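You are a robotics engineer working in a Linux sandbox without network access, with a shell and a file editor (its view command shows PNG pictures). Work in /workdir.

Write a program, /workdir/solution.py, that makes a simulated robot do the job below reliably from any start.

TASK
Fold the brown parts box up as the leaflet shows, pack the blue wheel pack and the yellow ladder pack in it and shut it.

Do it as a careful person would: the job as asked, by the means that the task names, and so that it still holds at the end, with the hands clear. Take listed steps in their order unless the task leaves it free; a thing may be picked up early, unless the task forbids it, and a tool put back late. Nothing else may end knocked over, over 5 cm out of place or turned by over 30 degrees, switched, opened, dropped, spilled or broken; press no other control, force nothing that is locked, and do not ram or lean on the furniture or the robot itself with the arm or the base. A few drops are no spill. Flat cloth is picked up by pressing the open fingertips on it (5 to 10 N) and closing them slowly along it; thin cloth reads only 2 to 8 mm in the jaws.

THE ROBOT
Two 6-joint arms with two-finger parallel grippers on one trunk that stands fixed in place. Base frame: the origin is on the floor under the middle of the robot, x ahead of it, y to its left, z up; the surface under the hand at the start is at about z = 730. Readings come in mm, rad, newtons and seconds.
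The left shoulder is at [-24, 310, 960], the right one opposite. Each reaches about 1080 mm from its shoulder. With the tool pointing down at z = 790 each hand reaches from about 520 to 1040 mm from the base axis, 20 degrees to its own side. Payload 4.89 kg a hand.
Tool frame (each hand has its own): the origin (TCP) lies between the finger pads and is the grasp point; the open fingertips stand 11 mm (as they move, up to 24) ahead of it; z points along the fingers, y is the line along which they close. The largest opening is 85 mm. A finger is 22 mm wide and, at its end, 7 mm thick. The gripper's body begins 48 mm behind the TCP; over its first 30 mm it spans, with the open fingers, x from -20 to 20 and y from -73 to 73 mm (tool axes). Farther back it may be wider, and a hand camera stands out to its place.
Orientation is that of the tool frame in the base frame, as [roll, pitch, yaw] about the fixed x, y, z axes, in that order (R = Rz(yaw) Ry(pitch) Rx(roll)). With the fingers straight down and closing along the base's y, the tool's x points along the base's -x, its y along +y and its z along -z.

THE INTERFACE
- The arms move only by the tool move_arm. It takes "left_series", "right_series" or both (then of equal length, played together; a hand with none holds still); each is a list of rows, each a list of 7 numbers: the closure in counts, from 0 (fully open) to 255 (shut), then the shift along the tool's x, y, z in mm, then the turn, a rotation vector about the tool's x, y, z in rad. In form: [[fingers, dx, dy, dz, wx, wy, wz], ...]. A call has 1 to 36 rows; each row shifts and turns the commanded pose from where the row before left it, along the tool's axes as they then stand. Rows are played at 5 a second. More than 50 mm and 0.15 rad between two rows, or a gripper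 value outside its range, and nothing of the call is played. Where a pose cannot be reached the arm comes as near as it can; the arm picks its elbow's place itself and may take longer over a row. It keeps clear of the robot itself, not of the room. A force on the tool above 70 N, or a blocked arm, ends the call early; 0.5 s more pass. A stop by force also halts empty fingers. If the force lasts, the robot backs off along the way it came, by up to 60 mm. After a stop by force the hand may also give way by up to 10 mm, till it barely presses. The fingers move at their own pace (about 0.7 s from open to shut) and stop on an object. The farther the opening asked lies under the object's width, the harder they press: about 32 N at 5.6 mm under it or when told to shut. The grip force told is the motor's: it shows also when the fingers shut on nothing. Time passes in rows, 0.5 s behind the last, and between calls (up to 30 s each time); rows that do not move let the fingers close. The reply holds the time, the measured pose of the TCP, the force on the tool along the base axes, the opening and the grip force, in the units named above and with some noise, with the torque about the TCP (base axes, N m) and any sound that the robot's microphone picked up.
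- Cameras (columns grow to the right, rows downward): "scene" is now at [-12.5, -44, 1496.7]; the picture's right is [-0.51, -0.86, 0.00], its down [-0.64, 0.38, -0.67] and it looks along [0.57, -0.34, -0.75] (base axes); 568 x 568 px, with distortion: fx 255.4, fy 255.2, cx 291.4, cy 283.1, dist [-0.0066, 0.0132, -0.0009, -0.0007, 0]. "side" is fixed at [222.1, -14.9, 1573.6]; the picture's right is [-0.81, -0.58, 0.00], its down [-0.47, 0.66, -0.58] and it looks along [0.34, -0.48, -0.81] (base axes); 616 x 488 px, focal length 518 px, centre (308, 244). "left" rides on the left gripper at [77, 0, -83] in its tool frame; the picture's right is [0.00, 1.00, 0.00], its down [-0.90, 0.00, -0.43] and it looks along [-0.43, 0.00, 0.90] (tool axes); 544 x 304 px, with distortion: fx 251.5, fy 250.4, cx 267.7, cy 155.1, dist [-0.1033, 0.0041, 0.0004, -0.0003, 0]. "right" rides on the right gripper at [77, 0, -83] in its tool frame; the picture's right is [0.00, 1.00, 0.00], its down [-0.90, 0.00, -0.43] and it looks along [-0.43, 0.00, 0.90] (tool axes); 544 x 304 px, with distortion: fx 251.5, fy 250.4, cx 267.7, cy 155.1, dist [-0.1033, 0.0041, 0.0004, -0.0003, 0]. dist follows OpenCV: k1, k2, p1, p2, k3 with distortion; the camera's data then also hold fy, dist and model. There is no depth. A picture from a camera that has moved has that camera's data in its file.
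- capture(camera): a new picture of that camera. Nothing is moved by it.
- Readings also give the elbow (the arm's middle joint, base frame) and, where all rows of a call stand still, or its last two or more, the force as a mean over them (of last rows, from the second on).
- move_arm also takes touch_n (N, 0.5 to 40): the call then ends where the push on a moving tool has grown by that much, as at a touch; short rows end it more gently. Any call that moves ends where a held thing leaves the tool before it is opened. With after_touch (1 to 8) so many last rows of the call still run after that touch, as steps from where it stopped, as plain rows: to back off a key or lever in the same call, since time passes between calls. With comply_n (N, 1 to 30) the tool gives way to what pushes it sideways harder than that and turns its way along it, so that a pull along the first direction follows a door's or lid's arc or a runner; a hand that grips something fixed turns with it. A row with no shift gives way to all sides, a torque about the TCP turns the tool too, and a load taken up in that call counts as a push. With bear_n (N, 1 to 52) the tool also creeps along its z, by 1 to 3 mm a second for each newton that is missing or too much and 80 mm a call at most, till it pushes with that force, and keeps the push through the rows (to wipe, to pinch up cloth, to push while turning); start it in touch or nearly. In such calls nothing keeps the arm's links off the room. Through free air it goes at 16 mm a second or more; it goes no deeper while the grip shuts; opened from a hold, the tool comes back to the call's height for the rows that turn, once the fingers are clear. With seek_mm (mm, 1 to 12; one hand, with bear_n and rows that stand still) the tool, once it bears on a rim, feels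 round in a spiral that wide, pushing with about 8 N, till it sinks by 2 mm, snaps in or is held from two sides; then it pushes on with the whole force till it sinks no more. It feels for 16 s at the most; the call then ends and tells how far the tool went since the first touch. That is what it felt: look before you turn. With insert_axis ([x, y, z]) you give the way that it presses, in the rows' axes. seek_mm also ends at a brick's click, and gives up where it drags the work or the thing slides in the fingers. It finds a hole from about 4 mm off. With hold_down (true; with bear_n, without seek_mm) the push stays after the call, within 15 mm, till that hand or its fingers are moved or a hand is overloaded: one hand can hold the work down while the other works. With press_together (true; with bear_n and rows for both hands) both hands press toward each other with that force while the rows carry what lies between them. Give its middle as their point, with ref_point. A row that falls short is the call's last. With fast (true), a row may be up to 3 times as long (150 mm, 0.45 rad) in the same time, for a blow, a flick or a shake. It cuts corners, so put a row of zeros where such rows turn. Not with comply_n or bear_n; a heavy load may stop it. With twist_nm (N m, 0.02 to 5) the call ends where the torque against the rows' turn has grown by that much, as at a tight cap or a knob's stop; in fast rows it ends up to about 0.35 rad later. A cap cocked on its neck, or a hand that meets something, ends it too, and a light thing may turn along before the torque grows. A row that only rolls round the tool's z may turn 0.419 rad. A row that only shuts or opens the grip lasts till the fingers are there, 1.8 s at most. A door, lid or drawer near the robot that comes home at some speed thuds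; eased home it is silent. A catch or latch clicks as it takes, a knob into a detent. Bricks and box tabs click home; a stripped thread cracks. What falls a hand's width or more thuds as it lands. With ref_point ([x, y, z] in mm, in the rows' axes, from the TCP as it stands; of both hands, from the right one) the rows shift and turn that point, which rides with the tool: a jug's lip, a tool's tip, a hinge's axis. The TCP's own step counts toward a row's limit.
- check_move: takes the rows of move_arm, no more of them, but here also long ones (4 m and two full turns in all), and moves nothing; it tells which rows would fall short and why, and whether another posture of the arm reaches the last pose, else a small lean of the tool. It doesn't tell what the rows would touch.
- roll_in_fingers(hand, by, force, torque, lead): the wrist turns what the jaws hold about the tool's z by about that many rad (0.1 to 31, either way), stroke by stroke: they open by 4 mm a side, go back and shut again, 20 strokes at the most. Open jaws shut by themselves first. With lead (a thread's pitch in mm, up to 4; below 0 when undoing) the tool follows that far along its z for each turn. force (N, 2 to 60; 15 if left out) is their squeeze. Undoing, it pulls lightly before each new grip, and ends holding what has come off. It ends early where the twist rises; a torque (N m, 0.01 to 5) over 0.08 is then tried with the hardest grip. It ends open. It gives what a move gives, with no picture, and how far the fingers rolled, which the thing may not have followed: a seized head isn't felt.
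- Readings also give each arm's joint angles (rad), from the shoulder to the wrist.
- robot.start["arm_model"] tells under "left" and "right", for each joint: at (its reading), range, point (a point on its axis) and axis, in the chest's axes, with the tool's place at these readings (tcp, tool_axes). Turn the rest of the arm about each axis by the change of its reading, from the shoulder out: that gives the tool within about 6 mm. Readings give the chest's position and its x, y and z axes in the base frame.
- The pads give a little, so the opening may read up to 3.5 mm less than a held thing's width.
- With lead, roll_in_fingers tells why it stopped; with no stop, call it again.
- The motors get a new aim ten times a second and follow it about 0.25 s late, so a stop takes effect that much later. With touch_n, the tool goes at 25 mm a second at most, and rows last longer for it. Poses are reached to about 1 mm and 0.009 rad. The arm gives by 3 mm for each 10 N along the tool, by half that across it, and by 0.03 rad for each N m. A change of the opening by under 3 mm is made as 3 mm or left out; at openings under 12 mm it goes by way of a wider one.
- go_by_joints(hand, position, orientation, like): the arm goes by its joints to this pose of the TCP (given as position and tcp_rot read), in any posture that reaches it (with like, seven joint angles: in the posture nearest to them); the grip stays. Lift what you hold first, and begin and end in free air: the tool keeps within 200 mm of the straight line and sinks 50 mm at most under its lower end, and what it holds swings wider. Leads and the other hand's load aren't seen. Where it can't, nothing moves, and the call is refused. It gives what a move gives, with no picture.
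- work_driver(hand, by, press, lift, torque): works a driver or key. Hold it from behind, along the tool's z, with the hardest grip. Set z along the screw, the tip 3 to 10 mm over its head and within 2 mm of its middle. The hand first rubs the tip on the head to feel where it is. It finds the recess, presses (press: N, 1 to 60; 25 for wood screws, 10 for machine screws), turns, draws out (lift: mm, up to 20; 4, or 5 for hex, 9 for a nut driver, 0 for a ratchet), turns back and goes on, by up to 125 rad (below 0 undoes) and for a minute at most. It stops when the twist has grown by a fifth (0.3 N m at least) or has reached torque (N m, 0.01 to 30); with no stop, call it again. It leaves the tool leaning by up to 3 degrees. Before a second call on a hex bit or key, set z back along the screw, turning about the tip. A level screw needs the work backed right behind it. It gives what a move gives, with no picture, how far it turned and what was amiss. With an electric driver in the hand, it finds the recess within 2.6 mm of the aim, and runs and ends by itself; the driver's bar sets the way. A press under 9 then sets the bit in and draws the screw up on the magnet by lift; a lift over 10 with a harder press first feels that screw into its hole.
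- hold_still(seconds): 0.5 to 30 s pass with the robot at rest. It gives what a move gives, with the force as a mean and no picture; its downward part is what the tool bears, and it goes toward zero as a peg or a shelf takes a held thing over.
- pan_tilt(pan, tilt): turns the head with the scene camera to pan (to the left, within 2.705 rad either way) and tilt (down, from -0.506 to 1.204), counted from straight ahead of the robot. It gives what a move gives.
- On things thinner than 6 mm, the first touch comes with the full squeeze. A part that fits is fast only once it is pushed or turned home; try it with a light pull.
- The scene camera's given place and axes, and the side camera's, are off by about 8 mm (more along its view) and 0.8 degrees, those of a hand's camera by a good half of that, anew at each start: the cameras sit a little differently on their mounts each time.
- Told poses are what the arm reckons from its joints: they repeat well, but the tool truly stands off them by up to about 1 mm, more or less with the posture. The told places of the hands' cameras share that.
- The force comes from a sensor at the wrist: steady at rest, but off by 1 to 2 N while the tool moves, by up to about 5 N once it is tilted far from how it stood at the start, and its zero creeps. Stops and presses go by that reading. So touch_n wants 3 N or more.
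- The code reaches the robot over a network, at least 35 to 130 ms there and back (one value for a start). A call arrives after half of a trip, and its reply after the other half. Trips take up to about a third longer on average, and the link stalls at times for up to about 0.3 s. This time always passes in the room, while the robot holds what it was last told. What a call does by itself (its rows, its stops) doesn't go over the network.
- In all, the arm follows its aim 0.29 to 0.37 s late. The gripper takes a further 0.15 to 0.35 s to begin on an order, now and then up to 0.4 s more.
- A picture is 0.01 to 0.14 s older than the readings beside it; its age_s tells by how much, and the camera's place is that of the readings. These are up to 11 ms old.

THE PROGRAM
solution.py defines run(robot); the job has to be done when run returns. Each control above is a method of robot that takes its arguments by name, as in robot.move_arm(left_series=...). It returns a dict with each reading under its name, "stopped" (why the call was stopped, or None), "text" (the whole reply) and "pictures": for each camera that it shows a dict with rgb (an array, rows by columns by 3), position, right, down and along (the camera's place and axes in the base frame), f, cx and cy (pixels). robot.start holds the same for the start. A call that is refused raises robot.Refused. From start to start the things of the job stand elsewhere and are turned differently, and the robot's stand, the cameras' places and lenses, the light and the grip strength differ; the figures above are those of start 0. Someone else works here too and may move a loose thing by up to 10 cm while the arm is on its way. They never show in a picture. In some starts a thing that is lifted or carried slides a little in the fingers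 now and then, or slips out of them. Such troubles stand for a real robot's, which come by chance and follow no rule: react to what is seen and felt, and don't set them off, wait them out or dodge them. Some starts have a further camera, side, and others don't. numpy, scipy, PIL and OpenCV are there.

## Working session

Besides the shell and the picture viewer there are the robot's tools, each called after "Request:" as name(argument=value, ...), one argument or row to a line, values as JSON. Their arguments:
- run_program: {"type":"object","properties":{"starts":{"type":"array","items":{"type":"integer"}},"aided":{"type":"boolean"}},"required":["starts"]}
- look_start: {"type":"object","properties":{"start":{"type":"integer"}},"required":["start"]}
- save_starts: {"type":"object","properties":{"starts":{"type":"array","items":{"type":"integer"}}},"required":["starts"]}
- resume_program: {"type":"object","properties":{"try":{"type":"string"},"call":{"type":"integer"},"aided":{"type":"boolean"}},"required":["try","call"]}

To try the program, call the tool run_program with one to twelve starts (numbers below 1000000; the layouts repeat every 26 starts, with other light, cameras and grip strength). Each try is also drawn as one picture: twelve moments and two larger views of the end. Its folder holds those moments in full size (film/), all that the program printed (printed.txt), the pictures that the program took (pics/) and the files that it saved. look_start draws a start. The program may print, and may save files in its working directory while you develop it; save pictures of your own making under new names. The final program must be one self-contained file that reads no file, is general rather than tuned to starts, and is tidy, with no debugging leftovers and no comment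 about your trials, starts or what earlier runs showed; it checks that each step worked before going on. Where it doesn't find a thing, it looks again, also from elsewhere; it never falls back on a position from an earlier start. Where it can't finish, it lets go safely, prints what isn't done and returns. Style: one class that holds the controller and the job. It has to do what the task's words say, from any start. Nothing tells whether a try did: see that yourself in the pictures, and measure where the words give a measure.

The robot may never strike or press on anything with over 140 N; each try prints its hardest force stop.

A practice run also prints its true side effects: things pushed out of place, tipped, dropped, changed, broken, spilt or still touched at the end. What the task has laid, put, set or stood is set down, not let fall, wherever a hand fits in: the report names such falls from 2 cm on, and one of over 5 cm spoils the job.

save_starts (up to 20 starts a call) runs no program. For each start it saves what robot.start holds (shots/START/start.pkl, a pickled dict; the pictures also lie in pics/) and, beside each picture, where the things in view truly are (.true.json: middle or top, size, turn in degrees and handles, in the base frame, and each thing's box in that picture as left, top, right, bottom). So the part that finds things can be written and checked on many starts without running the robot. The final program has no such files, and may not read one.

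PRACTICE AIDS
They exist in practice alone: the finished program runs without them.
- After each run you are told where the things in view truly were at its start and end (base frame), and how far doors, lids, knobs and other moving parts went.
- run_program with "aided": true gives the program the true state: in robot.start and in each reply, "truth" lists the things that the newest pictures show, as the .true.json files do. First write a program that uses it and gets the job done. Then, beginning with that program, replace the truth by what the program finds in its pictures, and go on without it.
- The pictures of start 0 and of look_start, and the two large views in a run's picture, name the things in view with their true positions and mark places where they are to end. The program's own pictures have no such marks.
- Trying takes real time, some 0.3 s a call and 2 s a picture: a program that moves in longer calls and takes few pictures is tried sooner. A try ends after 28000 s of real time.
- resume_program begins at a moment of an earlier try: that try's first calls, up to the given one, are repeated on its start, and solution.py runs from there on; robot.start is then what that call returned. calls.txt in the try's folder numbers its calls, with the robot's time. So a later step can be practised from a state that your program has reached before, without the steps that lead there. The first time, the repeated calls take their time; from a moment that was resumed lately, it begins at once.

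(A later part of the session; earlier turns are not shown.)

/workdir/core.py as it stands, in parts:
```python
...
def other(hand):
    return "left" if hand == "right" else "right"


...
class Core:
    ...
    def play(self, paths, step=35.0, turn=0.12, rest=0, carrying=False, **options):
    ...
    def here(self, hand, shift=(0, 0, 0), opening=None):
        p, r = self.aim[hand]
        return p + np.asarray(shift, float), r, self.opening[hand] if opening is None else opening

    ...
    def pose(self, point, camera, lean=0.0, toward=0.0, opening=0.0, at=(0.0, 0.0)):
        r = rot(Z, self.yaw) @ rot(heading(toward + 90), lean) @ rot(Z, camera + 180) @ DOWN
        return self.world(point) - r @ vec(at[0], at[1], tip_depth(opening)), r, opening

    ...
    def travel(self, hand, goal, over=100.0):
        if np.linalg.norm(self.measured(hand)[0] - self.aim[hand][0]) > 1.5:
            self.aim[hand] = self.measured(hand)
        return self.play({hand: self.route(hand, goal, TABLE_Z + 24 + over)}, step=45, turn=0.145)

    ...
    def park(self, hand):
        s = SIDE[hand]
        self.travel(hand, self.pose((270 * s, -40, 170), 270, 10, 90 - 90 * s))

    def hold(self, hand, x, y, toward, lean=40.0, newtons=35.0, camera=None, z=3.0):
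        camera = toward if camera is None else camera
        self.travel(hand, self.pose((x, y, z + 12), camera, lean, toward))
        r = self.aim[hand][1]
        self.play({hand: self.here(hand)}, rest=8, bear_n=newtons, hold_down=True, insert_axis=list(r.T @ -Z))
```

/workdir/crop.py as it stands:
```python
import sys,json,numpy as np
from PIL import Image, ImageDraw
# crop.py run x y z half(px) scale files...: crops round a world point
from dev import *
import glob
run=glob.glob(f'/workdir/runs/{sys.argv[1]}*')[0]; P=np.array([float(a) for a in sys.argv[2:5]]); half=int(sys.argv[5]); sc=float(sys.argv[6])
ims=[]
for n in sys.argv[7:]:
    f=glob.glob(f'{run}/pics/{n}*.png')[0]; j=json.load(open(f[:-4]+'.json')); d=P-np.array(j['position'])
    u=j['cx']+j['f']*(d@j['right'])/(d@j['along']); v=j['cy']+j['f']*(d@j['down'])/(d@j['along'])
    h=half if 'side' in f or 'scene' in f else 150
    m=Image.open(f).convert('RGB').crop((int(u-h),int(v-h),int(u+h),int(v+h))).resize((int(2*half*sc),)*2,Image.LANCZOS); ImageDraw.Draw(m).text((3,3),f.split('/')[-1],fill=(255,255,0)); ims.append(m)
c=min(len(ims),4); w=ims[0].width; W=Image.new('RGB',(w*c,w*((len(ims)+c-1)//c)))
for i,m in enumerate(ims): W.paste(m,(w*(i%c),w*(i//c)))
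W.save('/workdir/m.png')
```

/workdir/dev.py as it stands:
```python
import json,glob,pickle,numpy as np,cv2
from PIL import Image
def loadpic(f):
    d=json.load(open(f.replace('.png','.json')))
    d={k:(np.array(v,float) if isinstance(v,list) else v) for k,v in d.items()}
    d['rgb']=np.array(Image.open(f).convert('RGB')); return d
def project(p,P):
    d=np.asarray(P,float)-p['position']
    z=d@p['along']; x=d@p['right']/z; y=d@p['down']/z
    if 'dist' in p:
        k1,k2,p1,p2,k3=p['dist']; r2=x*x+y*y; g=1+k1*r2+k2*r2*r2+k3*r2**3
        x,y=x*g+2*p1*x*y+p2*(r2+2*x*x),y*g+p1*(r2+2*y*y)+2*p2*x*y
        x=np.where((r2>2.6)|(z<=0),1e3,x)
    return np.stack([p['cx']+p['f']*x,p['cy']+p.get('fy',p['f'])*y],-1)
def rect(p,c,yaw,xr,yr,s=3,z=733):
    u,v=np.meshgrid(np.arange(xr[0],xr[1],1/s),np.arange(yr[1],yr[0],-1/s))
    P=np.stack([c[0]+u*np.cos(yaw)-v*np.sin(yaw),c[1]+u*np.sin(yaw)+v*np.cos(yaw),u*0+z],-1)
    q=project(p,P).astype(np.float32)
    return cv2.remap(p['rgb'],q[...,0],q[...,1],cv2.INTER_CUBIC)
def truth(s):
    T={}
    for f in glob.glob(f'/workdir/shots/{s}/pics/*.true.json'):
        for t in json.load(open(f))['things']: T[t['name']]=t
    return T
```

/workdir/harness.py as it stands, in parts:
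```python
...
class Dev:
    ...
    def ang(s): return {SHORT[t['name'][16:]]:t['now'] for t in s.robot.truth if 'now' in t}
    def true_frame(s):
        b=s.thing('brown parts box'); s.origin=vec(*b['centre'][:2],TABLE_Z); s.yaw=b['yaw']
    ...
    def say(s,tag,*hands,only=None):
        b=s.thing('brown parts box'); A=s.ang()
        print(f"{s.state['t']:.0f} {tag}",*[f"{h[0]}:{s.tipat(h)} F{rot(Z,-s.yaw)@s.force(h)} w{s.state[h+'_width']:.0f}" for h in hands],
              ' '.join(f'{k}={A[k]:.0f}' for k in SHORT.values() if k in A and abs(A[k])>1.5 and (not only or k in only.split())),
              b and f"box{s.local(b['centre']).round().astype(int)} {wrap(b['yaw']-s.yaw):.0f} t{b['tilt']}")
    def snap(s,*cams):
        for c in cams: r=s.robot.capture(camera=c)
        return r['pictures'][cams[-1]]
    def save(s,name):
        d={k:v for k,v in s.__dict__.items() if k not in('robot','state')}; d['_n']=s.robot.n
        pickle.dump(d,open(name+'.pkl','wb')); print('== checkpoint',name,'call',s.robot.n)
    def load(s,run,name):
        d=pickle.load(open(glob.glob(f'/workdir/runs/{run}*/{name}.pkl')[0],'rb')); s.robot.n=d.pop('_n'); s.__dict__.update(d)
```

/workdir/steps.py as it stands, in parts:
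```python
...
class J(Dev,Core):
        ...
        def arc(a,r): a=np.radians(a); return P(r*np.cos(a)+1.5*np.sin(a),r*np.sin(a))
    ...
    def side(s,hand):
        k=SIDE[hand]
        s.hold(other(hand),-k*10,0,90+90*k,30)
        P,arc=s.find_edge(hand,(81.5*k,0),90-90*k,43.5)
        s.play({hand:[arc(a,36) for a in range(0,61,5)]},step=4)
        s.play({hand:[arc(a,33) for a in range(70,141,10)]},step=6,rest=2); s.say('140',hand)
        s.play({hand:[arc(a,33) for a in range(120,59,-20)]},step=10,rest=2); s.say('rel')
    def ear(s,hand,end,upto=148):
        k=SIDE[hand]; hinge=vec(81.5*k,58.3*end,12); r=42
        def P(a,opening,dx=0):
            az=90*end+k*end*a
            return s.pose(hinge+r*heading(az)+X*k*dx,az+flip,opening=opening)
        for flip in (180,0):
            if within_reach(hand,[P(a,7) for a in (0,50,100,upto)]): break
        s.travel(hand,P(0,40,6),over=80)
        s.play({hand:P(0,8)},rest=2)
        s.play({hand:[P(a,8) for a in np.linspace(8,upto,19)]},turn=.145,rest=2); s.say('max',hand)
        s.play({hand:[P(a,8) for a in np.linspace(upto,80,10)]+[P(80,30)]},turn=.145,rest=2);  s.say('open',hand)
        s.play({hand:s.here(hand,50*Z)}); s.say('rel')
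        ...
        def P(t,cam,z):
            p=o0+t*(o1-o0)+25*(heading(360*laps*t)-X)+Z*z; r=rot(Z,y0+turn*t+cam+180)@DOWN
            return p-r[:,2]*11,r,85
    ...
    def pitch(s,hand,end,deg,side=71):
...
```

Request:
resume_program(
  try="018_start9",
  call=72,
  aided=true,
)

```text
start 9: the program ran to its end; ended at 259 s after 42 calls; force stops 0; side effects: none; picture: runs/019_start9/film.png
truly, at the start (base frame, mm): brown parts box middle [703.0, 110.0, 731.0], turned -96.0 degrees; blue wheel pack middle [961.0, -131.0, 747.0], turned -23.0 degrees; brown parts box inside top [705.0, 110.0, 733.0], turned -96.0 degrees; yellow ladder pack middle [927.0, -214.0, 747.0], turned -23.0 degrees; brown parts box left front ear middle [629.0, 222.0, 731.0], turned to -0.0 degrees (shut 90.0, open 0.0); brown parts box left side middle [714.0, 213.0, 731.0], turned to 0.0 degrees (shut 90.0, open 0.0); brown parts box left back ear middle [796.0, 204.0, 731.0], turned to 0.0 degrees (shut 90.0, open 0.0); brown parts box front wall middle [620.0, 119.0, 731.0], turned to -0.0 degrees (shut 90.0, open 0.0); brown parts box wall top middle [596.0, 122.0, 731.0], turned to -0.0 degrees (shut 90.0, open 0.0); brown parts box inner wall middle [571.0, 124.0, 731.0], turned to 0.0 degrees (shut 90.0, open 0.0); spares project board middle [944.0, -172.0, 734.0], turned -23.0 degrees; brown parts box right side middle [693.0, 8.0, 731.0], turned to 0.0 degrees (shut 90.0, open 0.0); brown parts box right back ear middle [775.0, 0.0, 731.0], turned to 0.0 degrees (shut 90.0, open 0.0); brown parts box back wall middle [786.0, 102.0, 731.0], turned to -0.0 degrees (shut 90.0, open 0.0); brown parts box left lid wing middle [876.0, 186.0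, 731.0], turned to 0.0 degrees (shut 90.0, open 0.0); brown parts box right front ear middle [608.0, 17.0, 731.0], turned to -0.0 degrees (shut 90.0, open 0.0)
truly, at the end (base frame, mm): brown parts box middle [624.0, 153.0, 732.0], turned -74.0 degrees; blue wheel pack middle [961.0, -131.0, 747.0], turned -23.0 degrees; brown parts box inside top [626.0, 153.0, 733.0], turned -74.0 degrees; yellow ladder pack middle [927.0, -214.0, 747.0], turned -23.0 degrees; brown parts box left side middle [599.0, 239.0, 752.0], turned to 69.0 degrees (shut 90.0, open 0.0); brown parts box right side middle [649.0, 67.0, 752.0], turned to 69.0 degrees (shut 90.0, open 0.0); brown parts box left front ear middle [543.0, 197.0, 761.0], turned to 74.2 degrees (shut 90.0, open 0.0); brown parts box right front ear middle [580.0, 72.0, 761.0], turned to 74.7 degrees (shut 90.0, open 0.0); brown parts box left back ear middle [678.0, 262.0, 751.0], turned to -0.8 degrees (shut 90.0, open 0.0); brown parts box right back ear middle [729.0, 90.0, 751.0], turned to -0.8 degrees (shut 90.0, open 0.0); brown parts box inner wall middle [535.0, 127.0, 792.0], turned to 7.1 degrees (shut 90.0, open 0.0); brown parts box wall top middle [537.0, 127.0, 767.0], turned to 29.4 degrees (shut 90.0, open 0.0); brown parts box front wall middle [551.0, 131.0, 748.0], turned to 48.6 degrees (shut 90.0, open 0.0); brown parts box left lid wing middle [755.0, 288.0, 732.0], turned to 0.1 degrees (shut 90.0, open 0.0); brown parts box right lid wing middle [808.0, 110.0, 732.0], turned to 0.2 degrees (shut 90.0, open 0.0); spares project board middle [944.0, -172.0, 734.0], turned -23.0 degrees
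truly, parts that move: brown parts box left front ear turns from 90 (shut) to 0 (open) degrees: -0 at the start, -0 to 101.7 on the way, 74.2 at the end; brown parts box left side turns from 90 (shut) to 0 (open) degrees: 0 at the start, 0 to 72.7 on the way, 69 at the end; brown parts box left back ear turns from 90 (shut) to 0 (open) degrees: 0 at the start, -0.9 to 0 on the way, -0.8 at the end; brown parts box front wall turns from 90 (shut) to 0 (open) degrees: -0 at the start, -0 to 89.5 on the way, 48.6 at the end; brown parts box wall top turns from 90 (shut) to 0 (open) degrees: -0 at the start, -0 to 84.6 on the way, 29.4 at the end; brown parts box inner wall turns from 90 (shut) to 0 (open) degrees: 0 at the start, 0 to 18.9 on the way, 7.1 at the end; brown parts box right side turns from 90 (shut) to 0 (open) degrees: 0 at the start, 0 to 72.8 on the way, 69 at the end; brown parts box right back ear turns from 90 (shut) to 0 (open) degrees: 0 at the start, -0.8 to 0 on the way, -0.8 at the end
FW=10 WT=41 IW=12 box[ 0  6 12] 0 t10
197 80 r:[  -0.  -121.2   30.1] F[-0.2 -3.2 -1.3] w0 FW=10 WT=60 IW=12 box[ 0  6 12] 0 t10
198 105 r:[  -1.1 -109.1   30.3] F[ 0.1 -2.9  0.2] w0 FW=10 WT=79 IW=11 box[ 0  6 12] 0 t10
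200 125 r:[  -0.9 -101.5   28.5] F[  1.2 -11.    6.1] w0 FW=10 WT=85 IW=19 box[ 0  6 12] 0 t10
203 off FW=10 WT=44 IW=6 box[ 0  6 12] 0 t10
208 moved LS=71 RS=71 LFE=72 RFE=74 FW=16 WT=44 IW=6 box[0 7 1] 0 t0
211 under r:[  -0.8 -109.5   10.1] F[ 0.2 -0.7 -1.3] w0 LS=71 RS=71 LFE=72 RFE=74 FW=24 WT=44 IW=6 box[0 0 1] 0 t0
213 45 r:[  0.3 -97.3  22. ] F[-0.2 -2.9 -2.2] w0 LS=71 RS=71 LFE=72 RFE=74 FW=48 WT=44 IW=6 box[0 1 1] 0 t0
215 70 r:[  0.1 -84.6  29.8] F[ 0.6 -2.4 -3.2] w0 LS=67 RS=68 LFE=80 RFE=80 FW=69 WT=44 IW=6 box[0 1 1] 0 t0
217 88 r:[  0.  -73.6  32.5] F[ 1.1 -2.8 -1.7] w0 LS=67 RS=67 LFE=95 RFE=95 FW=86 WT=39 IW=5 box[0 1 1] 0 t0
219 off LS=67 RS=67 LFE=74 RFE=75 FW=42 WT=39 IW=5 box[0 1 1] 0 t0
== checkpoint up call 92
226 (-95, 25)(-45, 88) r:[  0.  -69.4  57. ] F[ 0.6  0.7 -1.7] w80 LS=67 RS=67 LFE=74 RFE=75 FW=42 WT=39 IW=5 box[1 2 1] 0 t0
228 (-78, 28)(-36, 80) r:[ -0.1 -56.8  54.5] F[ 0.3 -0.5 -2.2] w68 LS=67 RS=67 LFE=74 RFE=75 FW=58 WT=39 IW=5 box[1 2 1] 0 t0
231 (-68, 28)(-36, 64) r:[ -0.1 -54.2  47.9] F[ 0.5 -4.8  1.5] w53 LS=65 RS=66 LFE=79 RFE=79 FW=68 WT=43 IW=6 box[1 2 1] 0 t0
233 (-66, 25)(-32, 54) r:[ -0.1 -52.7  44.4] F[ 1.4 -8.8  6.3] w51 LS=65 RS=66 LFE=80 RFE=80 FW=66 WT=51 IW=8 box[1 2 1] 0 t0
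234 (-65, 22)(-30, 46) r:[ -0.2 -51.9  40.8] F[  2.5 -13.3  11.9] w50 LS=66 RS=66 LFE=82 RFE=81 FW=65 WT=59 IW=10 box[0 3 1] 0 t0
236 (-64, 20)(-31, 36) r:[  0.  -51.   35.7] F[  2.1 -11.1  13.4] w48 LS=68 RS=68 LFE=86 RFE=86 FW=64 WT=67 IW=14 box[0 3 1] 0 t0
238 (-63, 17)(-34, 26) r:[ -0.  -47.9  33.6] F[ 3.5 -4.8 18.7] w48 LS=68 RS=69 LFE=96 RFE=96 FW=69 WT=68 IW=16 box[0 3 1] 0 t0
240 (-63, 15)(-41, 19) r:[ -0.2 -50.4  29.6] F[ 2.3 -0.8 18. ] w48 LS=73 RS=73 LFE=102 RFE=101 FW=67 WT=74 IW=19 box[0 3 1] 0 t0
  ! 242.2 stopped in row 6 (right hand): the held thing left the tool; the commanded pose is now the measured one []
243 (-63, 15)(-49, 15) r:[ -0.6 -56.1  17.5] F[-0.6 -3.7  9.5] w16 LS=70 RS=70 LFE=87 RFE=87 FW=84 WT=22 IW=2 box[0 3 1] 0 t0
245 shut r:[ -0.5 -58.8  18.8] F[-0.3 -5.8 13. ] w3 LS=70 RS=70 LFE=90 RFE=90 FW=90 WT=4 IW=2 box[0 3 1] 0 t0
250 rel LS=69 RS=69 LFE=78 RFE=78 FW=64 WT=30 IW=7 box[0 3 1] 0 t0
259 end LS=69 RS=69 LFE=74 RFE=75 FW=49 WT=29 IW=7 box[0 3 2] 0 t0
== checkpoint front call 114
```

```bash
cd /workdir; head -6 runs/019_start9/printed.txt; ls runs/019_start9/pics/*.png | xargs -n1 basename | tr '\n' ' '; python crop.py 019 560 135 780 60 3 $(ls runs/019_start9/pics/*right.png | xargs -n1 basename | cut -c1-3)
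```

```text
184 under r:[   0.1 -136.9   11.2] F[ 0.1  0.7 -1. ] w0 LS=71 RS=71 LFE=73 RFE=74 FW=21 box[0 6 1] 0 t0
192 held r:[  -0.5 -137.5   11.2] F[ 0.4 -0.7 -1.4] w0 l:[ -4.  -87.2   8.5] F[-1.6 -4.6 23.9] w0 FW=10 WT=25 IW=14 box[ 0  6 12] 0 t10
195 55 r:[  -0.  -133.8   25.3] F[ 0.5 -1.  -3.8] w0 FW=10 WT=41 IW=12 box[ 0  6 12] 0 t10
197 80 r:[  -0.  -121.2   30.1] F[-0.2 -3.2 -1.3] w0 FW=10 WT=60 IW=12 box[ 0  6 12] 0 t10
198 105 r:[  -1.1 -109.1   30.3] F[ 0.1 -2.9  0.2] w0 FW=10 WT=79 IW=11 box[ 0  6 12] 0 t10
200 125 r:[  -0.9 -101.5   28.5] F[  1.2 -11.    6.1] w0 FW=10 WT=85 IW=19 box[ 0  6 12] 0 t10
099_side.png 100_scene.png 112_side.png 127_right.png 130_right.png 134_right.png 139_right.png 145_side.png 146_scene.png 
```

View /workdir/m.png

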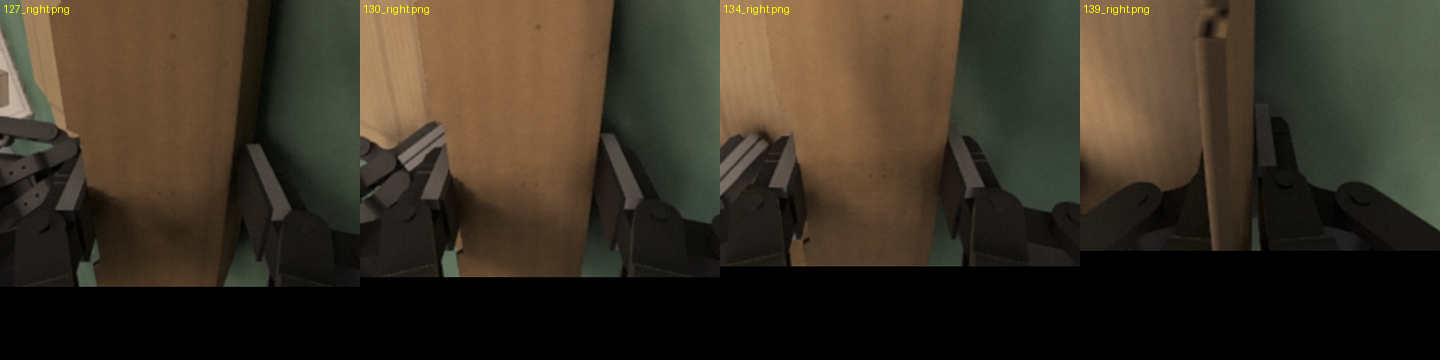

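```bash
cd /workdir
cat >> steps.py <<'EOF'
    def on_inner(s,hand,fw,wt,iw,lean,x=0,r=27,deeper=0):
        d=lambda a:vec(0,-np.cos(np.radians(a)),np.sin(np.radians(a)))
        a=fw+wt+iw; n=d(a-90)
        p=vec(x,-61.5,1.5)+43.1*d(fw)+6.8*d(fw+wt)+(1.5-deeper)*n+r*d(a)
        delta=180-a-lean; side=7*np.sign(delta)
        p=p+side*d(a)-side*d(180-lean)
        return s.pose(p,90-90*SIDE[hand],lean,270)
    def roll(s,hand):
        k=SIDE[hand]; show='LS RS LFE RFE FW WT IW'
        s.travel(hand,s.on_inner(hand,35,39,5,30,deeper=-10))
        for q in ((45,39,5,30),(58,44,6,25),(70,50,7,20),(80,60,8,15),(85,72,9,10),(88,85,12,0)):
            s.play({hand:s.on_inner(hand,*q)},step=4,turn=.06,rest=2); s.say(f'{q}',hand,only=show)
        s.snap(hand); s.save('level')
    def tuck(s,hand):
        k=SIDE[hand]; show='LS RS LFE RFE FW WT IW'; o=other(hand)
        s.play({o:s.here(o,15*Z)},step=3); s.say('free',hand,only=show)
        B=lambda y,z:s.pose((0,y,z),270,40,270,at=(-9,0))
        s.travel(o,s.pose((-220*k,-20,100),270,30,90+90*k),over=60); s.travel(o,s.pose((-160*k,-150,70),270,40,270),over=60); s.travel(o,B(-90,32),over=40)
        s.play({o:B(-63,32)},step=4,rest=2); s.say('backed',hand,o,only=show)
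        for q in ((88,87,25,-10),(89,88,45,-20),(90,89,60,-28),(90,89,75,-30),(90,90,90,-30)):
            s.play({hand:s.on_inner(hand,*q)},step=4,turn=.06,rest=2); s.say(f'{q}',hand,o,only=show)
        s.play({hand:s.on_inner(hand,90,90,90,-30,deeper=7),o:B(-57,32)},step=2,rest=3); s.say('home',hand,o,only=show); s.snap(hand)
        s.play({hand:s.on_inner(hand,90,90,90,-30,deeper=-15),o:B(-80,32)},step=3,rest=3); s.say('rel')
EOF
cat > solution.py <<'EOF'
import sys; sys.path.insert(0,'/workdir')
from steps import *
def run(robot):
    j=J(robot); j.load('019','up'); j.snap('side','scene'); j.true_frame()
    j.roll('right'); j.tuck('right'); j.park('right'); j.park('left'); j.snap('side','scene'); j.say('end'); j.true_frame(); j.save('front')
EOF
```

```text
(no output)
```

Request:
resume_program(
  try="019_start9",
  call=92,
  aided=true,
)

```text
start 9: the program ran to its end; ended at 274 s after 27 calls; force stops 0; side effects: none; picture: runs/020_start9/film.png
truly, at the start (base frame, mm): brown parts box middle [703.0, 110.0, 731.0], turned -96.0 degrees; blue wheel pack middle [961.0, -131.0, 747.0], turned -23.0 degrees; brown parts box inside top [705.0, 110.0, 733.0], turned -96.0 degrees; yellow ladder pack middle [927.0, -214.0, 747.0], turned -23.0 degrees; brown parts box left front ear middle [629.0, 222.0, 731.0], turned to -0.0 degrees (shut 90.0, open 0.0); brown parts box left side middle [714.0, 213.0, 731.0], turned to 0.0 degrees (shut 90.0, open 0.0); brown parts box left back ear middle [796.0, 204.0, 731.0], turned to 0.0 degrees (shut 90.0, open 0.0); brown parts box front wall middle [620.0, 119.0, 731.0], turned to -0.0 degrees (shut 90.0, open 0.0); brown parts box wall top middle [596.0, 122.0, 731.0],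 turned to -0.0 degrees (shut 90.0, open 0.0); brown parts box inner wall middle [571.0, 124.0, 731.0], turned to 0.0 degrees (shut 90.0, open 0.0); spares project board middle [944.0, -172.0, 734.0], turned -23.0 degrees; brown parts box right side middle [693.0, 8.0, 731.0], turned to 0.0 degrees (shut 90.0, open 0.0); brown parts box right back ear middle [775.0, 0.0, 731.0], turned to 0.0 degrees (shut 90.0, open 0.0); brown parts box back wall middle [786.0, 102.0, 731.0], turned to -0.0 degrees (shut 90.0, open 0.0); brown parts box left lid wing middle [876.0, 186.0, 731.0], turned to 0.0 degrees (shut 90.0, open 0.0); brown parts box right front ear middle [608.0, 17.0, 731.0], turned to -0.0 degrees (shut 90.0, open 0.0)
truly, at the end (base frame, mm): brown parts box middle [648.0, 154.0, 732.0], turned -72.0 degrees; blue wheel pack middle [961.0, -131.0, 747.0], turned -23.0 degrees; brown parts box inside top [650.0, 154.0, 733.0], turned -72.0 degrees; yellow ladder pack middle [927.0, -214.0, 747.0], turned -23.0 degrees; brown parts box right side middle [675.0, 69.0, 752.0], turned to 70.9 degrees (shut 90.0, open 0.0); brown parts box right front ear middle [605.0, 73.0, 760.0], turned to 75.1 degrees (shut 90.0, open 0.0); brown parts box left side middle [621.0, 238.0, 752.0], turned to 71.0 degrees (shut 90.0, open 0.0); brown parts box left front ear middle [567.0, 195.0, 760.0], turned to 75.6 degrees (shut 90.0, open 0.0); brown parts box right back ear middle [754.0, 94.0, 752.0], turned to -0.8 degrees (shut 90.0, open 0.0); brown parts box inner wall middle [570.0, 129.0, 792.0], turned to 5.9 degrees (shut 90.0, open 0.0); brown parts box left back ear middle [700.0, 263.0, 752.0], turned to -0.8 degrees (shut 90.0, open 0.0); brown parts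 box wall top middle [564.0, 127.0, 769.0], turned to 47.6 degrees (shut 90.0, open 0.0); brown parts box front wall middle [576.0, 131.0, 748.0], turned to 51.2 degrees (shut 90.0, open 0.0); spares project board middle [944.0, -172.0, 734.0], turned -23.0 degrees; brown parts box right lid wing middle [832.0, 115.0, 732.0], turned to 0.2 degrees (shut 90.0, open 0.0); brown parts box left lid wing middle [777.0, 292.0, 732.0], turned to 0.1 degrees (shut 90.0, open 0.0)
truly, parts that move: brown parts box left front ear turns from 90 (shut) to 0 (open) degrees: -0 at the start, -0 to 133.3 on the way, 75.6 at the end; brown parts box left side turns from 90 (shut) to 0 (open) degrees: 0 at the start, 0 to 91.9 on the way, 71 at the end; brown parts box left back ear turns from 90 (shut) to 0 (open) degrees: 0 at the start, -0.9 to 0 on the way, -0.8 at the end; brown parts box front wall turns from 90 (shut) to 0 (open) degrees: -0 at the start, -0 to 90.3 on the way, 51.2 at the end; brown parts box wall top turns from 90 (shut) to 0 (open) degrees: -0 at the start, -0 to 84.6 on the way, 47.6 at the end; brown parts box inner wall turns from 90 (shut) to 0 (open) degrees: 0 at the start, 0 to 18.8 on the way, 5.9 at the end; brown parts box right side turns from 90 (shut) to 0 (open) degrees: 0 at the start, 0 to 91.9 on the way, 70.9 at the end; brown parts box right back ear turns from 90 (shut) to 0 (open) degrees: 0 at the start, -0.8 to 0 on the way, -0.8 at the end
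226 (45, 39, 5, 30) r:[  -0.  -100.5   70.2] F[ 0.1  0.5 -1.1] w0 LS=67 RS=67 LFE=74 RFE=75 FW=43 WT=40 IW=5 box[0 1 1] 0 t0
228 (58, 44, 6, 25) r:[ -0.1 -80.2  75.5] F[ 0.1  0.  -1. ] w0 LS=67 RS=67 LFE=74 RFE=75 FW=54 WT=48 IW=5 box[0 1 1] 0 t0
230 (70, 50, 7, 20) r:[  0.4 -60.5  74.5] F[ 0.1 -0.6 -0.1] w0 LS=66 RS=67 LFE=78 RFE=78 FW=64 WT=56 IW=7 box[0 1 1] 0 t0
233 (80, 60, 8, 15) r:[  0.3 -42.7  67.7] F[ 1.1 -0.6  1.9] w0 LS=67 RS=67 LFE=94 RFE=93 FW=74 WT=62 IW=9 box[0 1 1] 0 t0
235 (85, 72, 9, 10) r:[  0.1 -33.   59.7] F[1.4 0.5 5.8] w0 LS=71 RS=71 LFE=109 RFE=109 FW=80 WT=68 IW=12 box[0 1 1] 0 t0
236 (88, 85, 12, 0) r:[ -0.3 -26.7  51.7] F[ 1.9  2.5 10.1] w0 LS=79 RS=79 LFE=123 RFE=122 FW=86 WT=73 IW=13 box[0 1 1] 0 t0
== checkpoint level call 102
238 free r:[ -0.3 -26.3  51. ] F[2.1 2.5 9.7] w0 LS=80 RS=80 LFE=124 RFE=124 FW=86 WT=74 IW=13 box[0 1 1] 0 t0
250 backed r:[  0.2 -27.2  48.7] F[0.5 2.3 5.2] w0 l:[  0.2 -70.7  25.4] F[ 1.2 -5.1  1.7] w0 LS=83 RS=83 LFE=127 RFE=127 FW=88 WT=77 IW=13 box[0 2 1] 0 t0
252 (88, 87, 25, -10) r:[ -0.2 -27.   44.8] F[-0.   2.3 11.8] w0 l:[  0.1 -69.2  25.3] F[ 2.1 -0.8  0.8] w0 LS=89 RS=89 LFE=133 RFE=132 FW=90 WT=80 IW=13 box[0 2 1] 0 t0
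254 (89, 88, 45, -20) r:[ -0.2 -27.6  43.7] F[ 1.5  5.5 25.7] w0 l:[  0.2 -69.5  25.4] F[ 2.1 -1.3  0.9] w0 LS=92 RS=92 LFE=133 RFE=133 FW=90 WT=82 IW=14 box[1 2 1] 0 t0
256 (90, 89, 60, -28) r:[  0.  -28.4  43.9] F[ 0.3 13.  35.7] w0 l:[  0.2 -70.2  25.6] F[ 2.3 -3.   0.9] w0 LS=92 RS=92 LFE=132 RFE=132 FW=90 WT=82 IW=14 box[0 1 1] 0 t0
257 (90, 89, 75, -30) r:[  0.1 -29.8  43.7] F[-0.  20.3 40.9] w0 l:[  0.3 -71.3  25.8] F[ 2.  -6.4  1.1] w0 LS=92 RS=92 LFE=132 RFE=131 FW=89 WT=82 IW=15 box[0 0 1] 0 t0
259 (90, 90, 90, -30) r:[  0.5 -33.1  43.7] F[-1.7 25.8 41.8] w0 l:[  0.3 -73.6  25.7] F[  2.3 -11.8   1.5] w0 LS=92 RS=92 LFE=130 RFE=130 FW=88 WT=82 IW=17 box[ 1 -1  1] 0 t0
261 home r:[  0.5 -39.3  44.3] F[ 0.7 27.5 42.8] w0 l:[  0.2 -73.9  25.8] F[  3.6 -29.    3.3] w0 LS=92 RS=92 LFE=129 RFE=129 FW=88 WT=82 IW=17 box[ 1 -1  1] 0 t0
265 rel LS=92 RS=92 LFE=129 RFE=129 FW=88 WT=83 IW=15 box[ 1 -1  1] 0 t0
273 end LS=71 RS=71 LFE=76 RFE=75 FW=51 WT=48 IW=6 box[ 5 26  2] 2 t0
== checkpoint front call 119
```

```bash
cd /workdir
for r in runs/00[6-9]* runs/01[01]*; do echo $r; grep -n "S=1[456]\|S': 1[456]\|160" $r/printed.txt | cut -c1-200 | head -8; done
```

```text
runs/006_start9
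runs/007_start9
runs/008_start9
runs/009_start9
runs/010_start9
7:41 z l:[-57.9   1.6  20.6] F[-10.   -3.   12.7] w0 LS=146 LFE=-26 LBE=-26 box[0 1 1] 0 t0
8:42 z l:[-56.8   1.5  18.5] F[-6.  -2.7 13.7] w0 LS=150 LFE=-41 LBE=-41 box[0 1 1] 0 t0
9:44 z l:[-54.4   1.5  14.6] F[-1.3 -3.  12.3] w0 LS=158 LFE=-69 LBE=-69 box[0 1 1] 0 t0
10:45 z l:[-54.5   1.6  13.7] F[-0.6 -3.1 13.1] w0 LS=159 LFE=-74 LBE=-74 box[0 1 1] 0 t0
11:47 z l:[-54.5   1.7  13.2] F[ 1.1 -2.9 16.1] w0 LS=160 LFE=-76 LBE=-76 box[0 1 1] 0 t0
runs/011_start9
```

```bash
cd /workdir; python - <<'EOF'
s=open('steps.py').read()
s=s.replace("""        s.hold(other(hand),-k*10,0,90+90*k,30)
        P,arc""","""        s.hold(other(hand),-k*20,0,90+90*k,30,40)
        P,arc""")
s=s.replace("""        s.play({hand:[arc(a,33) for a in range(120,59,-20)]},step=10,rest=2); s.say('rel')""",
"""        for x,z in ((57,17),(55,12),(55,9)):
            s.play({hand:s.pose((x*k,0,z),270)},step=3,rest=2); s.say(f'{z}',hand)
        s.play({hand:[arc(a,33) for a in range(140,59,-20)]},step=10,rest=2); s.say('rel')""")
s=s.replace("def ear(s,hand,end,upto=148):","def ear(s,hand,end,start,upto=148):").replace("for a in (0,50,100,upto)","for a in (start,0,50,100,upto)")
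s=s.replace("s.travel(hand,P(0,40,6),over=80)","s.travel(hand,P(start,40),over=80)").replace("s.play({hand:P(0,8)},rest=2)","s.play({hand:P(start,8)},rest=2)").replace("np.linspace(8,upto,19)","np.linspace(start+8,upto,23)")
open('steps.py','w').write(s)
EOF
cat > solution.py <<'EOF'
import sys; sys.path.insert(0,'/workdir')
from steps import *
def run(robot):
    j=J(robot); j.load('012','placed'); j.snap('side','scene')
    j.side('left'); j.park('left'); j.park('right'); j.true_frame(); j.say('left done')
    j.side('right'); j.snap('side','scene'); j.save('sides'); j.ear('right',-1,j.ang()['RFE']); j.park('right'); j.park('left'); j.true_frame()
    j.hold('right',10,20,0,30); j.ear('left',-1,j.ang()['LFE']);j.park('left'); j.park('right');j.snap('side','scene'); j.say('end'); j.true_frame(); j.save('ears')
    j.pitch('left',-1,60,90); j.true_frame(); j.save('pitched')
EOF
```

```text
(no output)
```

Request:
resume_program(
  try="012_start9",
  call=19,
  aided=true,
)

```text
start 9: the program ran to its end; ended at 175 s after 57 calls; force stops 2, the hardest at 79 N; side effects: none; picture: runs/021_start9/film.png
truly, at the start (base frame, mm): brown parts box middle [703.0, 110.0, 731.0], turned -96.0 degrees; blue wheel pack middle [961.0, -131.0, 747.0], turned -23.0 degrees; brown parts box inside top [705.0, 110.0, 733.0], turned -96.0 degrees; yellow ladder pack middle [927.0, -214.0, 747.0], turned -23.0 degrees; brown parts box left front ear middle [629.0, 222.0, 731.0], turned to -0.0 degrees (shut 90.0, open 0.0); brown parts box left side middle [714.0, 213.0, 731.0], turned to 0.0 degrees (shut 90.0, open 0.0); brown parts box left back ear middle [796.0, 204.0, 731.0], turned to 0.0 degrees (shut 90.0, open 0.0); brown parts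 box front wall middle [620.0, 119.0, 731.0], turned to -0.0 degrees (shut 90.0, open 0.0); brown parts box wall top middle [596.0, 122.0, 731.0], turned to -0.0 degrees (shut 90.0, open 0.0); brown parts box inner wall middle [571.0, 124.0, 731.0], turned to 0.0 degrees (shut 90.0, open 0.0); spares project board middle [944.0, -172.0, 734.0], turned -23.0 degrees; brown parts box right side middle [693.0, 8.0, 731.0], turned to 0.0 degrees (shut 90.0, open 0.0); brown parts box right back ear middle [775.0, 0.0, 731.0], turned to 0.0 degrees (shut 90.0, open 0.0); brown parts box back wall middle [786.0, 102.0, 731.0], turned to -0.0 degrees (shut 90.0, open 0.0); brown parts box left lid wing middle [876.0, 186.0, 731.0], turned to 0.0 degrees (shut 90.0, open 0.0); brown parts box right front ear middle [608.0, 17.0, 731.0], turned to -0.0 degrees (shut 90.0, open 0.0)
truly, at the end (base frame, mm): brown parts box middle [608.0, 136.0, 732.0], turned -82.0 degrees; blue wheel pack middle [961.0, -131.0, 747.0], turned -23.0 degrees; brown parts box inside top [610.0, 136.0, 733.0], turned -82.0 degrees; yellow ladder pack middle [927.0, -214.0, 747.0], turned -23.0 degrees; brown parts box left side middle [597.0, 218.0, 753.0], turned to 87.5 degrees (shut 90.0, open 0.0); brown parts box left front ear middle [537.0, 182.0, 754.0], turned to 78.5 degrees (shut 90.0, open 0.0); brown parts box left back ear middle [673.0, 242.0, 752.0], turned to -33.6 degrees (shut 90.0, open 0.0); brown parts box front wall middle [528.0, 125.0, 741.0], turned to 24.9 degrees (shut 90.0, open 0.0); brown parts box wall top middle [505.0, 122.0, 751.0], turned to 1.4 degrees (shut 90.0, open 0.0); brown parts box inner wall middle [484.0, 119.0, 762.0], turned to 0.7 degrees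 (shut 90.0, open 0.0); brown parts box back wall middle [691.0, 148.0, 732.0], turned to -0.0 degrees (shut 90.0, open 0.0); brown parts box right front ear middle [551.0, 67.0, 757.0], turned to 72.8 degrees (shut 90.0, open 0.0); brown parts box right side middle [620.0, 51.0, 753.0], turned to 79.5 degrees (shut 90.0, open 0.0); brown parts box left lid wing middle [758.0, 251.0, 732.0], turned to 0.1 degrees (shut 90.0, open 0.0); brown parts box right back ear middle [700.0, 51.0, 750.0], turned to -30.1 degrees (shut 90.0, open 0.0); brown parts box lid middle [768.0, 158.0, 732.0], turned to 0.0 degrees (shut 90.0, open 0.0)
truly, parts that move: brown parts box left front ear turns from 90 (shut) to 0 (open) degrees: -0 at the start, -71.7 to 142.7 on the way, 78.5 at the end; brown parts box left side turns from 90 (shut) to 0 (open) degrees: 0 at the start, 0 to 158.8 on the way, 87.5 at the end; brown parts box left back ear turns from 90 (shut) to 0 (open) degrees: 0 at the start, -71.6 to 0.5 on the way, -33.6 at the end; brown parts box front wall turns from 90 (shut) to 0 (open) degrees: -0 at the start, -0 to 57.3 on the way, 24.9 at the end; brown parts box wall top turns from 90 (shut) to 0 (open) degrees: -0 at the start, -0.1 to 2.8 on the way, 1.4 at the end; brown parts box inner wall turns from 90 (shut) to 0 (open) degrees: 0 at the start, -0.1 to 0.7 on the way, 0.7 at the end; brown parts box right side turns from 90 (shut) to 0 (open) degrees: 0 at the start, 0 to 157.5 on the way, 79.5 at the end; brown parts box right back ear turns from 90 (shut) to 0 (open) degrees: 0 at the start, -66.5 to 0.5 on the way, -30.1 at the end
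l:[-56.6   1.4  17. ] F[-9.9 -1.4 14.4] w0 LS=152 LFE=-45 LBE=-45 box[2 2 1] 0 t0
65 9 l:[-54.9   1.2  13.6] F[-4.6 -1.  11.7] w0 LS=159 LFE=-72 LBE=-72 box[2 2 1] 0 t0
68 rel LS=88 LFE=-34 LBE=-34 box[1 2 1] 0 t0
75 left done LS=88 LFE=-34 LBE=-34 box[0 0 2] 0 t0
edge -1.4 -0.5
97 140 r:[63.5  1.  24.8] F[1.6 0.4 6.7] w0 LS=87 RS=136 LFE=-34 RFE=-4 LBE=-34 RBE=-4 box[-1  1  1] 0 t0
99 17 r:[59.7  0.9 20.9] F[10.4  0.3  8.1] w0 LS=87 RS=144 LFE=-34 RFE=-20 LBE=-34 RBE=-20 box[-1  1  1] 0 t0
100 12 r:[57.6  1.1 18.3] F[10.6 -0.6 12.6] w0 LS=87 RS=149 LFE=-34 RFE=-36 LBE=-34 RBE=-36 box[-1  1  1] 0 t0
102 9 r:[55.6  1.  14.1] F[ 6.8  0.5 11.4] w0 LS=87 RS=158 LFE=-34 RFE=-66 LBE=-34 RBE=-66 box[-1  1  1] 0 t0
105 rel LS=87 RS=86 LFE=-34 RFE=-31 LBE=-34 RBE=-31 box[-1  1  1] 0 t0
== checkpoint sides call 47
  ! 114.2 stopped in row 25 (left hand): the force on the tool passed its limit at 79 N (the readings are from after the []
114 max r:[ 56.5 -36.9  11.4] F[-26.6 -43.2   5.7] w8 LS=87 RS=84 LFE=-34 RFE=132 LBE=-34 RBE=-31 box[20 -7  1] -14 t0
119 open r:[ 40.5 -68.   13. ] F[ 0.2 -0.  -0.1] w30 LS=85 RS=81 LFE=-34 RFE=79 LBE=-34 RBE=-31 box[23 -4  1] -12 t0
120 rel LS=85 RS=81 LFE=-34 RFE=74 LBE=-34 RBE=-31 box[23 -4  1] -12 t0
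  ! 143.2 stopped in row 25 (right hand): the force on the tool passed its limit at 70 N (the readings are from after th []
143 max l:[-58.6 -23.4  14. ] F[ 15.3 -26.4   1.1] w8 LS=82 RS=81 LFE=143 RFE=73 LBE=-34 RBE=-30 box[-8 -4  1] 6 t0
147 open l:[-40.4 -66.2  12.4] F[0.4 0.1 0.6] w30 LS=80 RS=81 LFE=76 RFE=73 LBE=-34 RBE=-30 box[-10  -2   1] 4 t0
148 rel LS=80 RS=81 LFE=76 RFE=73 LBE=-34 RBE=-30 box[-10  -2   1] 4 t0
155 end LS=80 RS=81 LFE=76 RFE=73 LBE=-34 RBE=-30 box[-10  -2   1] 4 t0
== checkpoint ears call 65
162 grip l:[-82.  -39.3  11.4] F[ 0.3 -0.   0.5] w3 LS=90 RS=81 LFE=76 RFE=73 LBE=-34 RBE=-30 box[ 0 -1  2] 0 t0
164 pitch 20.0 l:[-82.  -44.1  21. ] F[1.  0.3 3.8] w3 LS=89 RS=81 LFE=77 RFE=73 LBE=-34 RBE=-30 FW=16 WT=3 box[-1 -4 24] 0 t19
166 pitch 40.0 l:[-81.9 -51.1  25.4] F[1.7 1.2 3.9] w3 LS=90 RS=80 LFE=85 RFE=74 LBE=-34 RBE=-30 FW=38 WT=2 box[  0 -15  42] 0 t40
168 pitch 60.0 l:[-81.7 -59.7  28.8] F[1.1 1.1 3.6] w3 LS=90 RS=77 LFE=87 RFE=79 LBE=-34 RBE=-30 FW=57 WT=2 box[  0 -31  56] 0 t60
171 back l:[-82.1 -39.6  12.3] F[ 0.6 -0.8  2. ] w3 LS=90 RS=80 LFE=84 RFE=73 LBE=-34 RBE=-30 FW=25 box[ 0 -2  2] 0 t0
175 off LS=88 RS=80 LFE=78 RFE=73 LBE=-34 RBE=-30 FW=25 box[ 0 -2  2] 0 t0
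== checkpoint pitched call 76
```

```bash
cd /workdir
python - <<'EOF'
from PIL import Image
import glob
fs=sorted(glob.glob('/workdir/runs/021_start9/pics/*side.png'))
print(fs)
ims=[Image.open(f).convert('RGB') for f in fs[1:4]]
W=Image.new('RGB',(616*2,488*2))
for i,m in enumerate(ims): W.paste(m,(616*(i%2),488*(i//2)))
W.save('/workdir/m.png')
EOF
```

```text
['/workdir/runs/021_start9/pics/026_side.png', '/workdir/runs/021_start9/pics/062_side.png', '/workdir/runs/021_start9/pics/086_side.png', '/workdir/runs/021_start9/pics/095_side.png']
```

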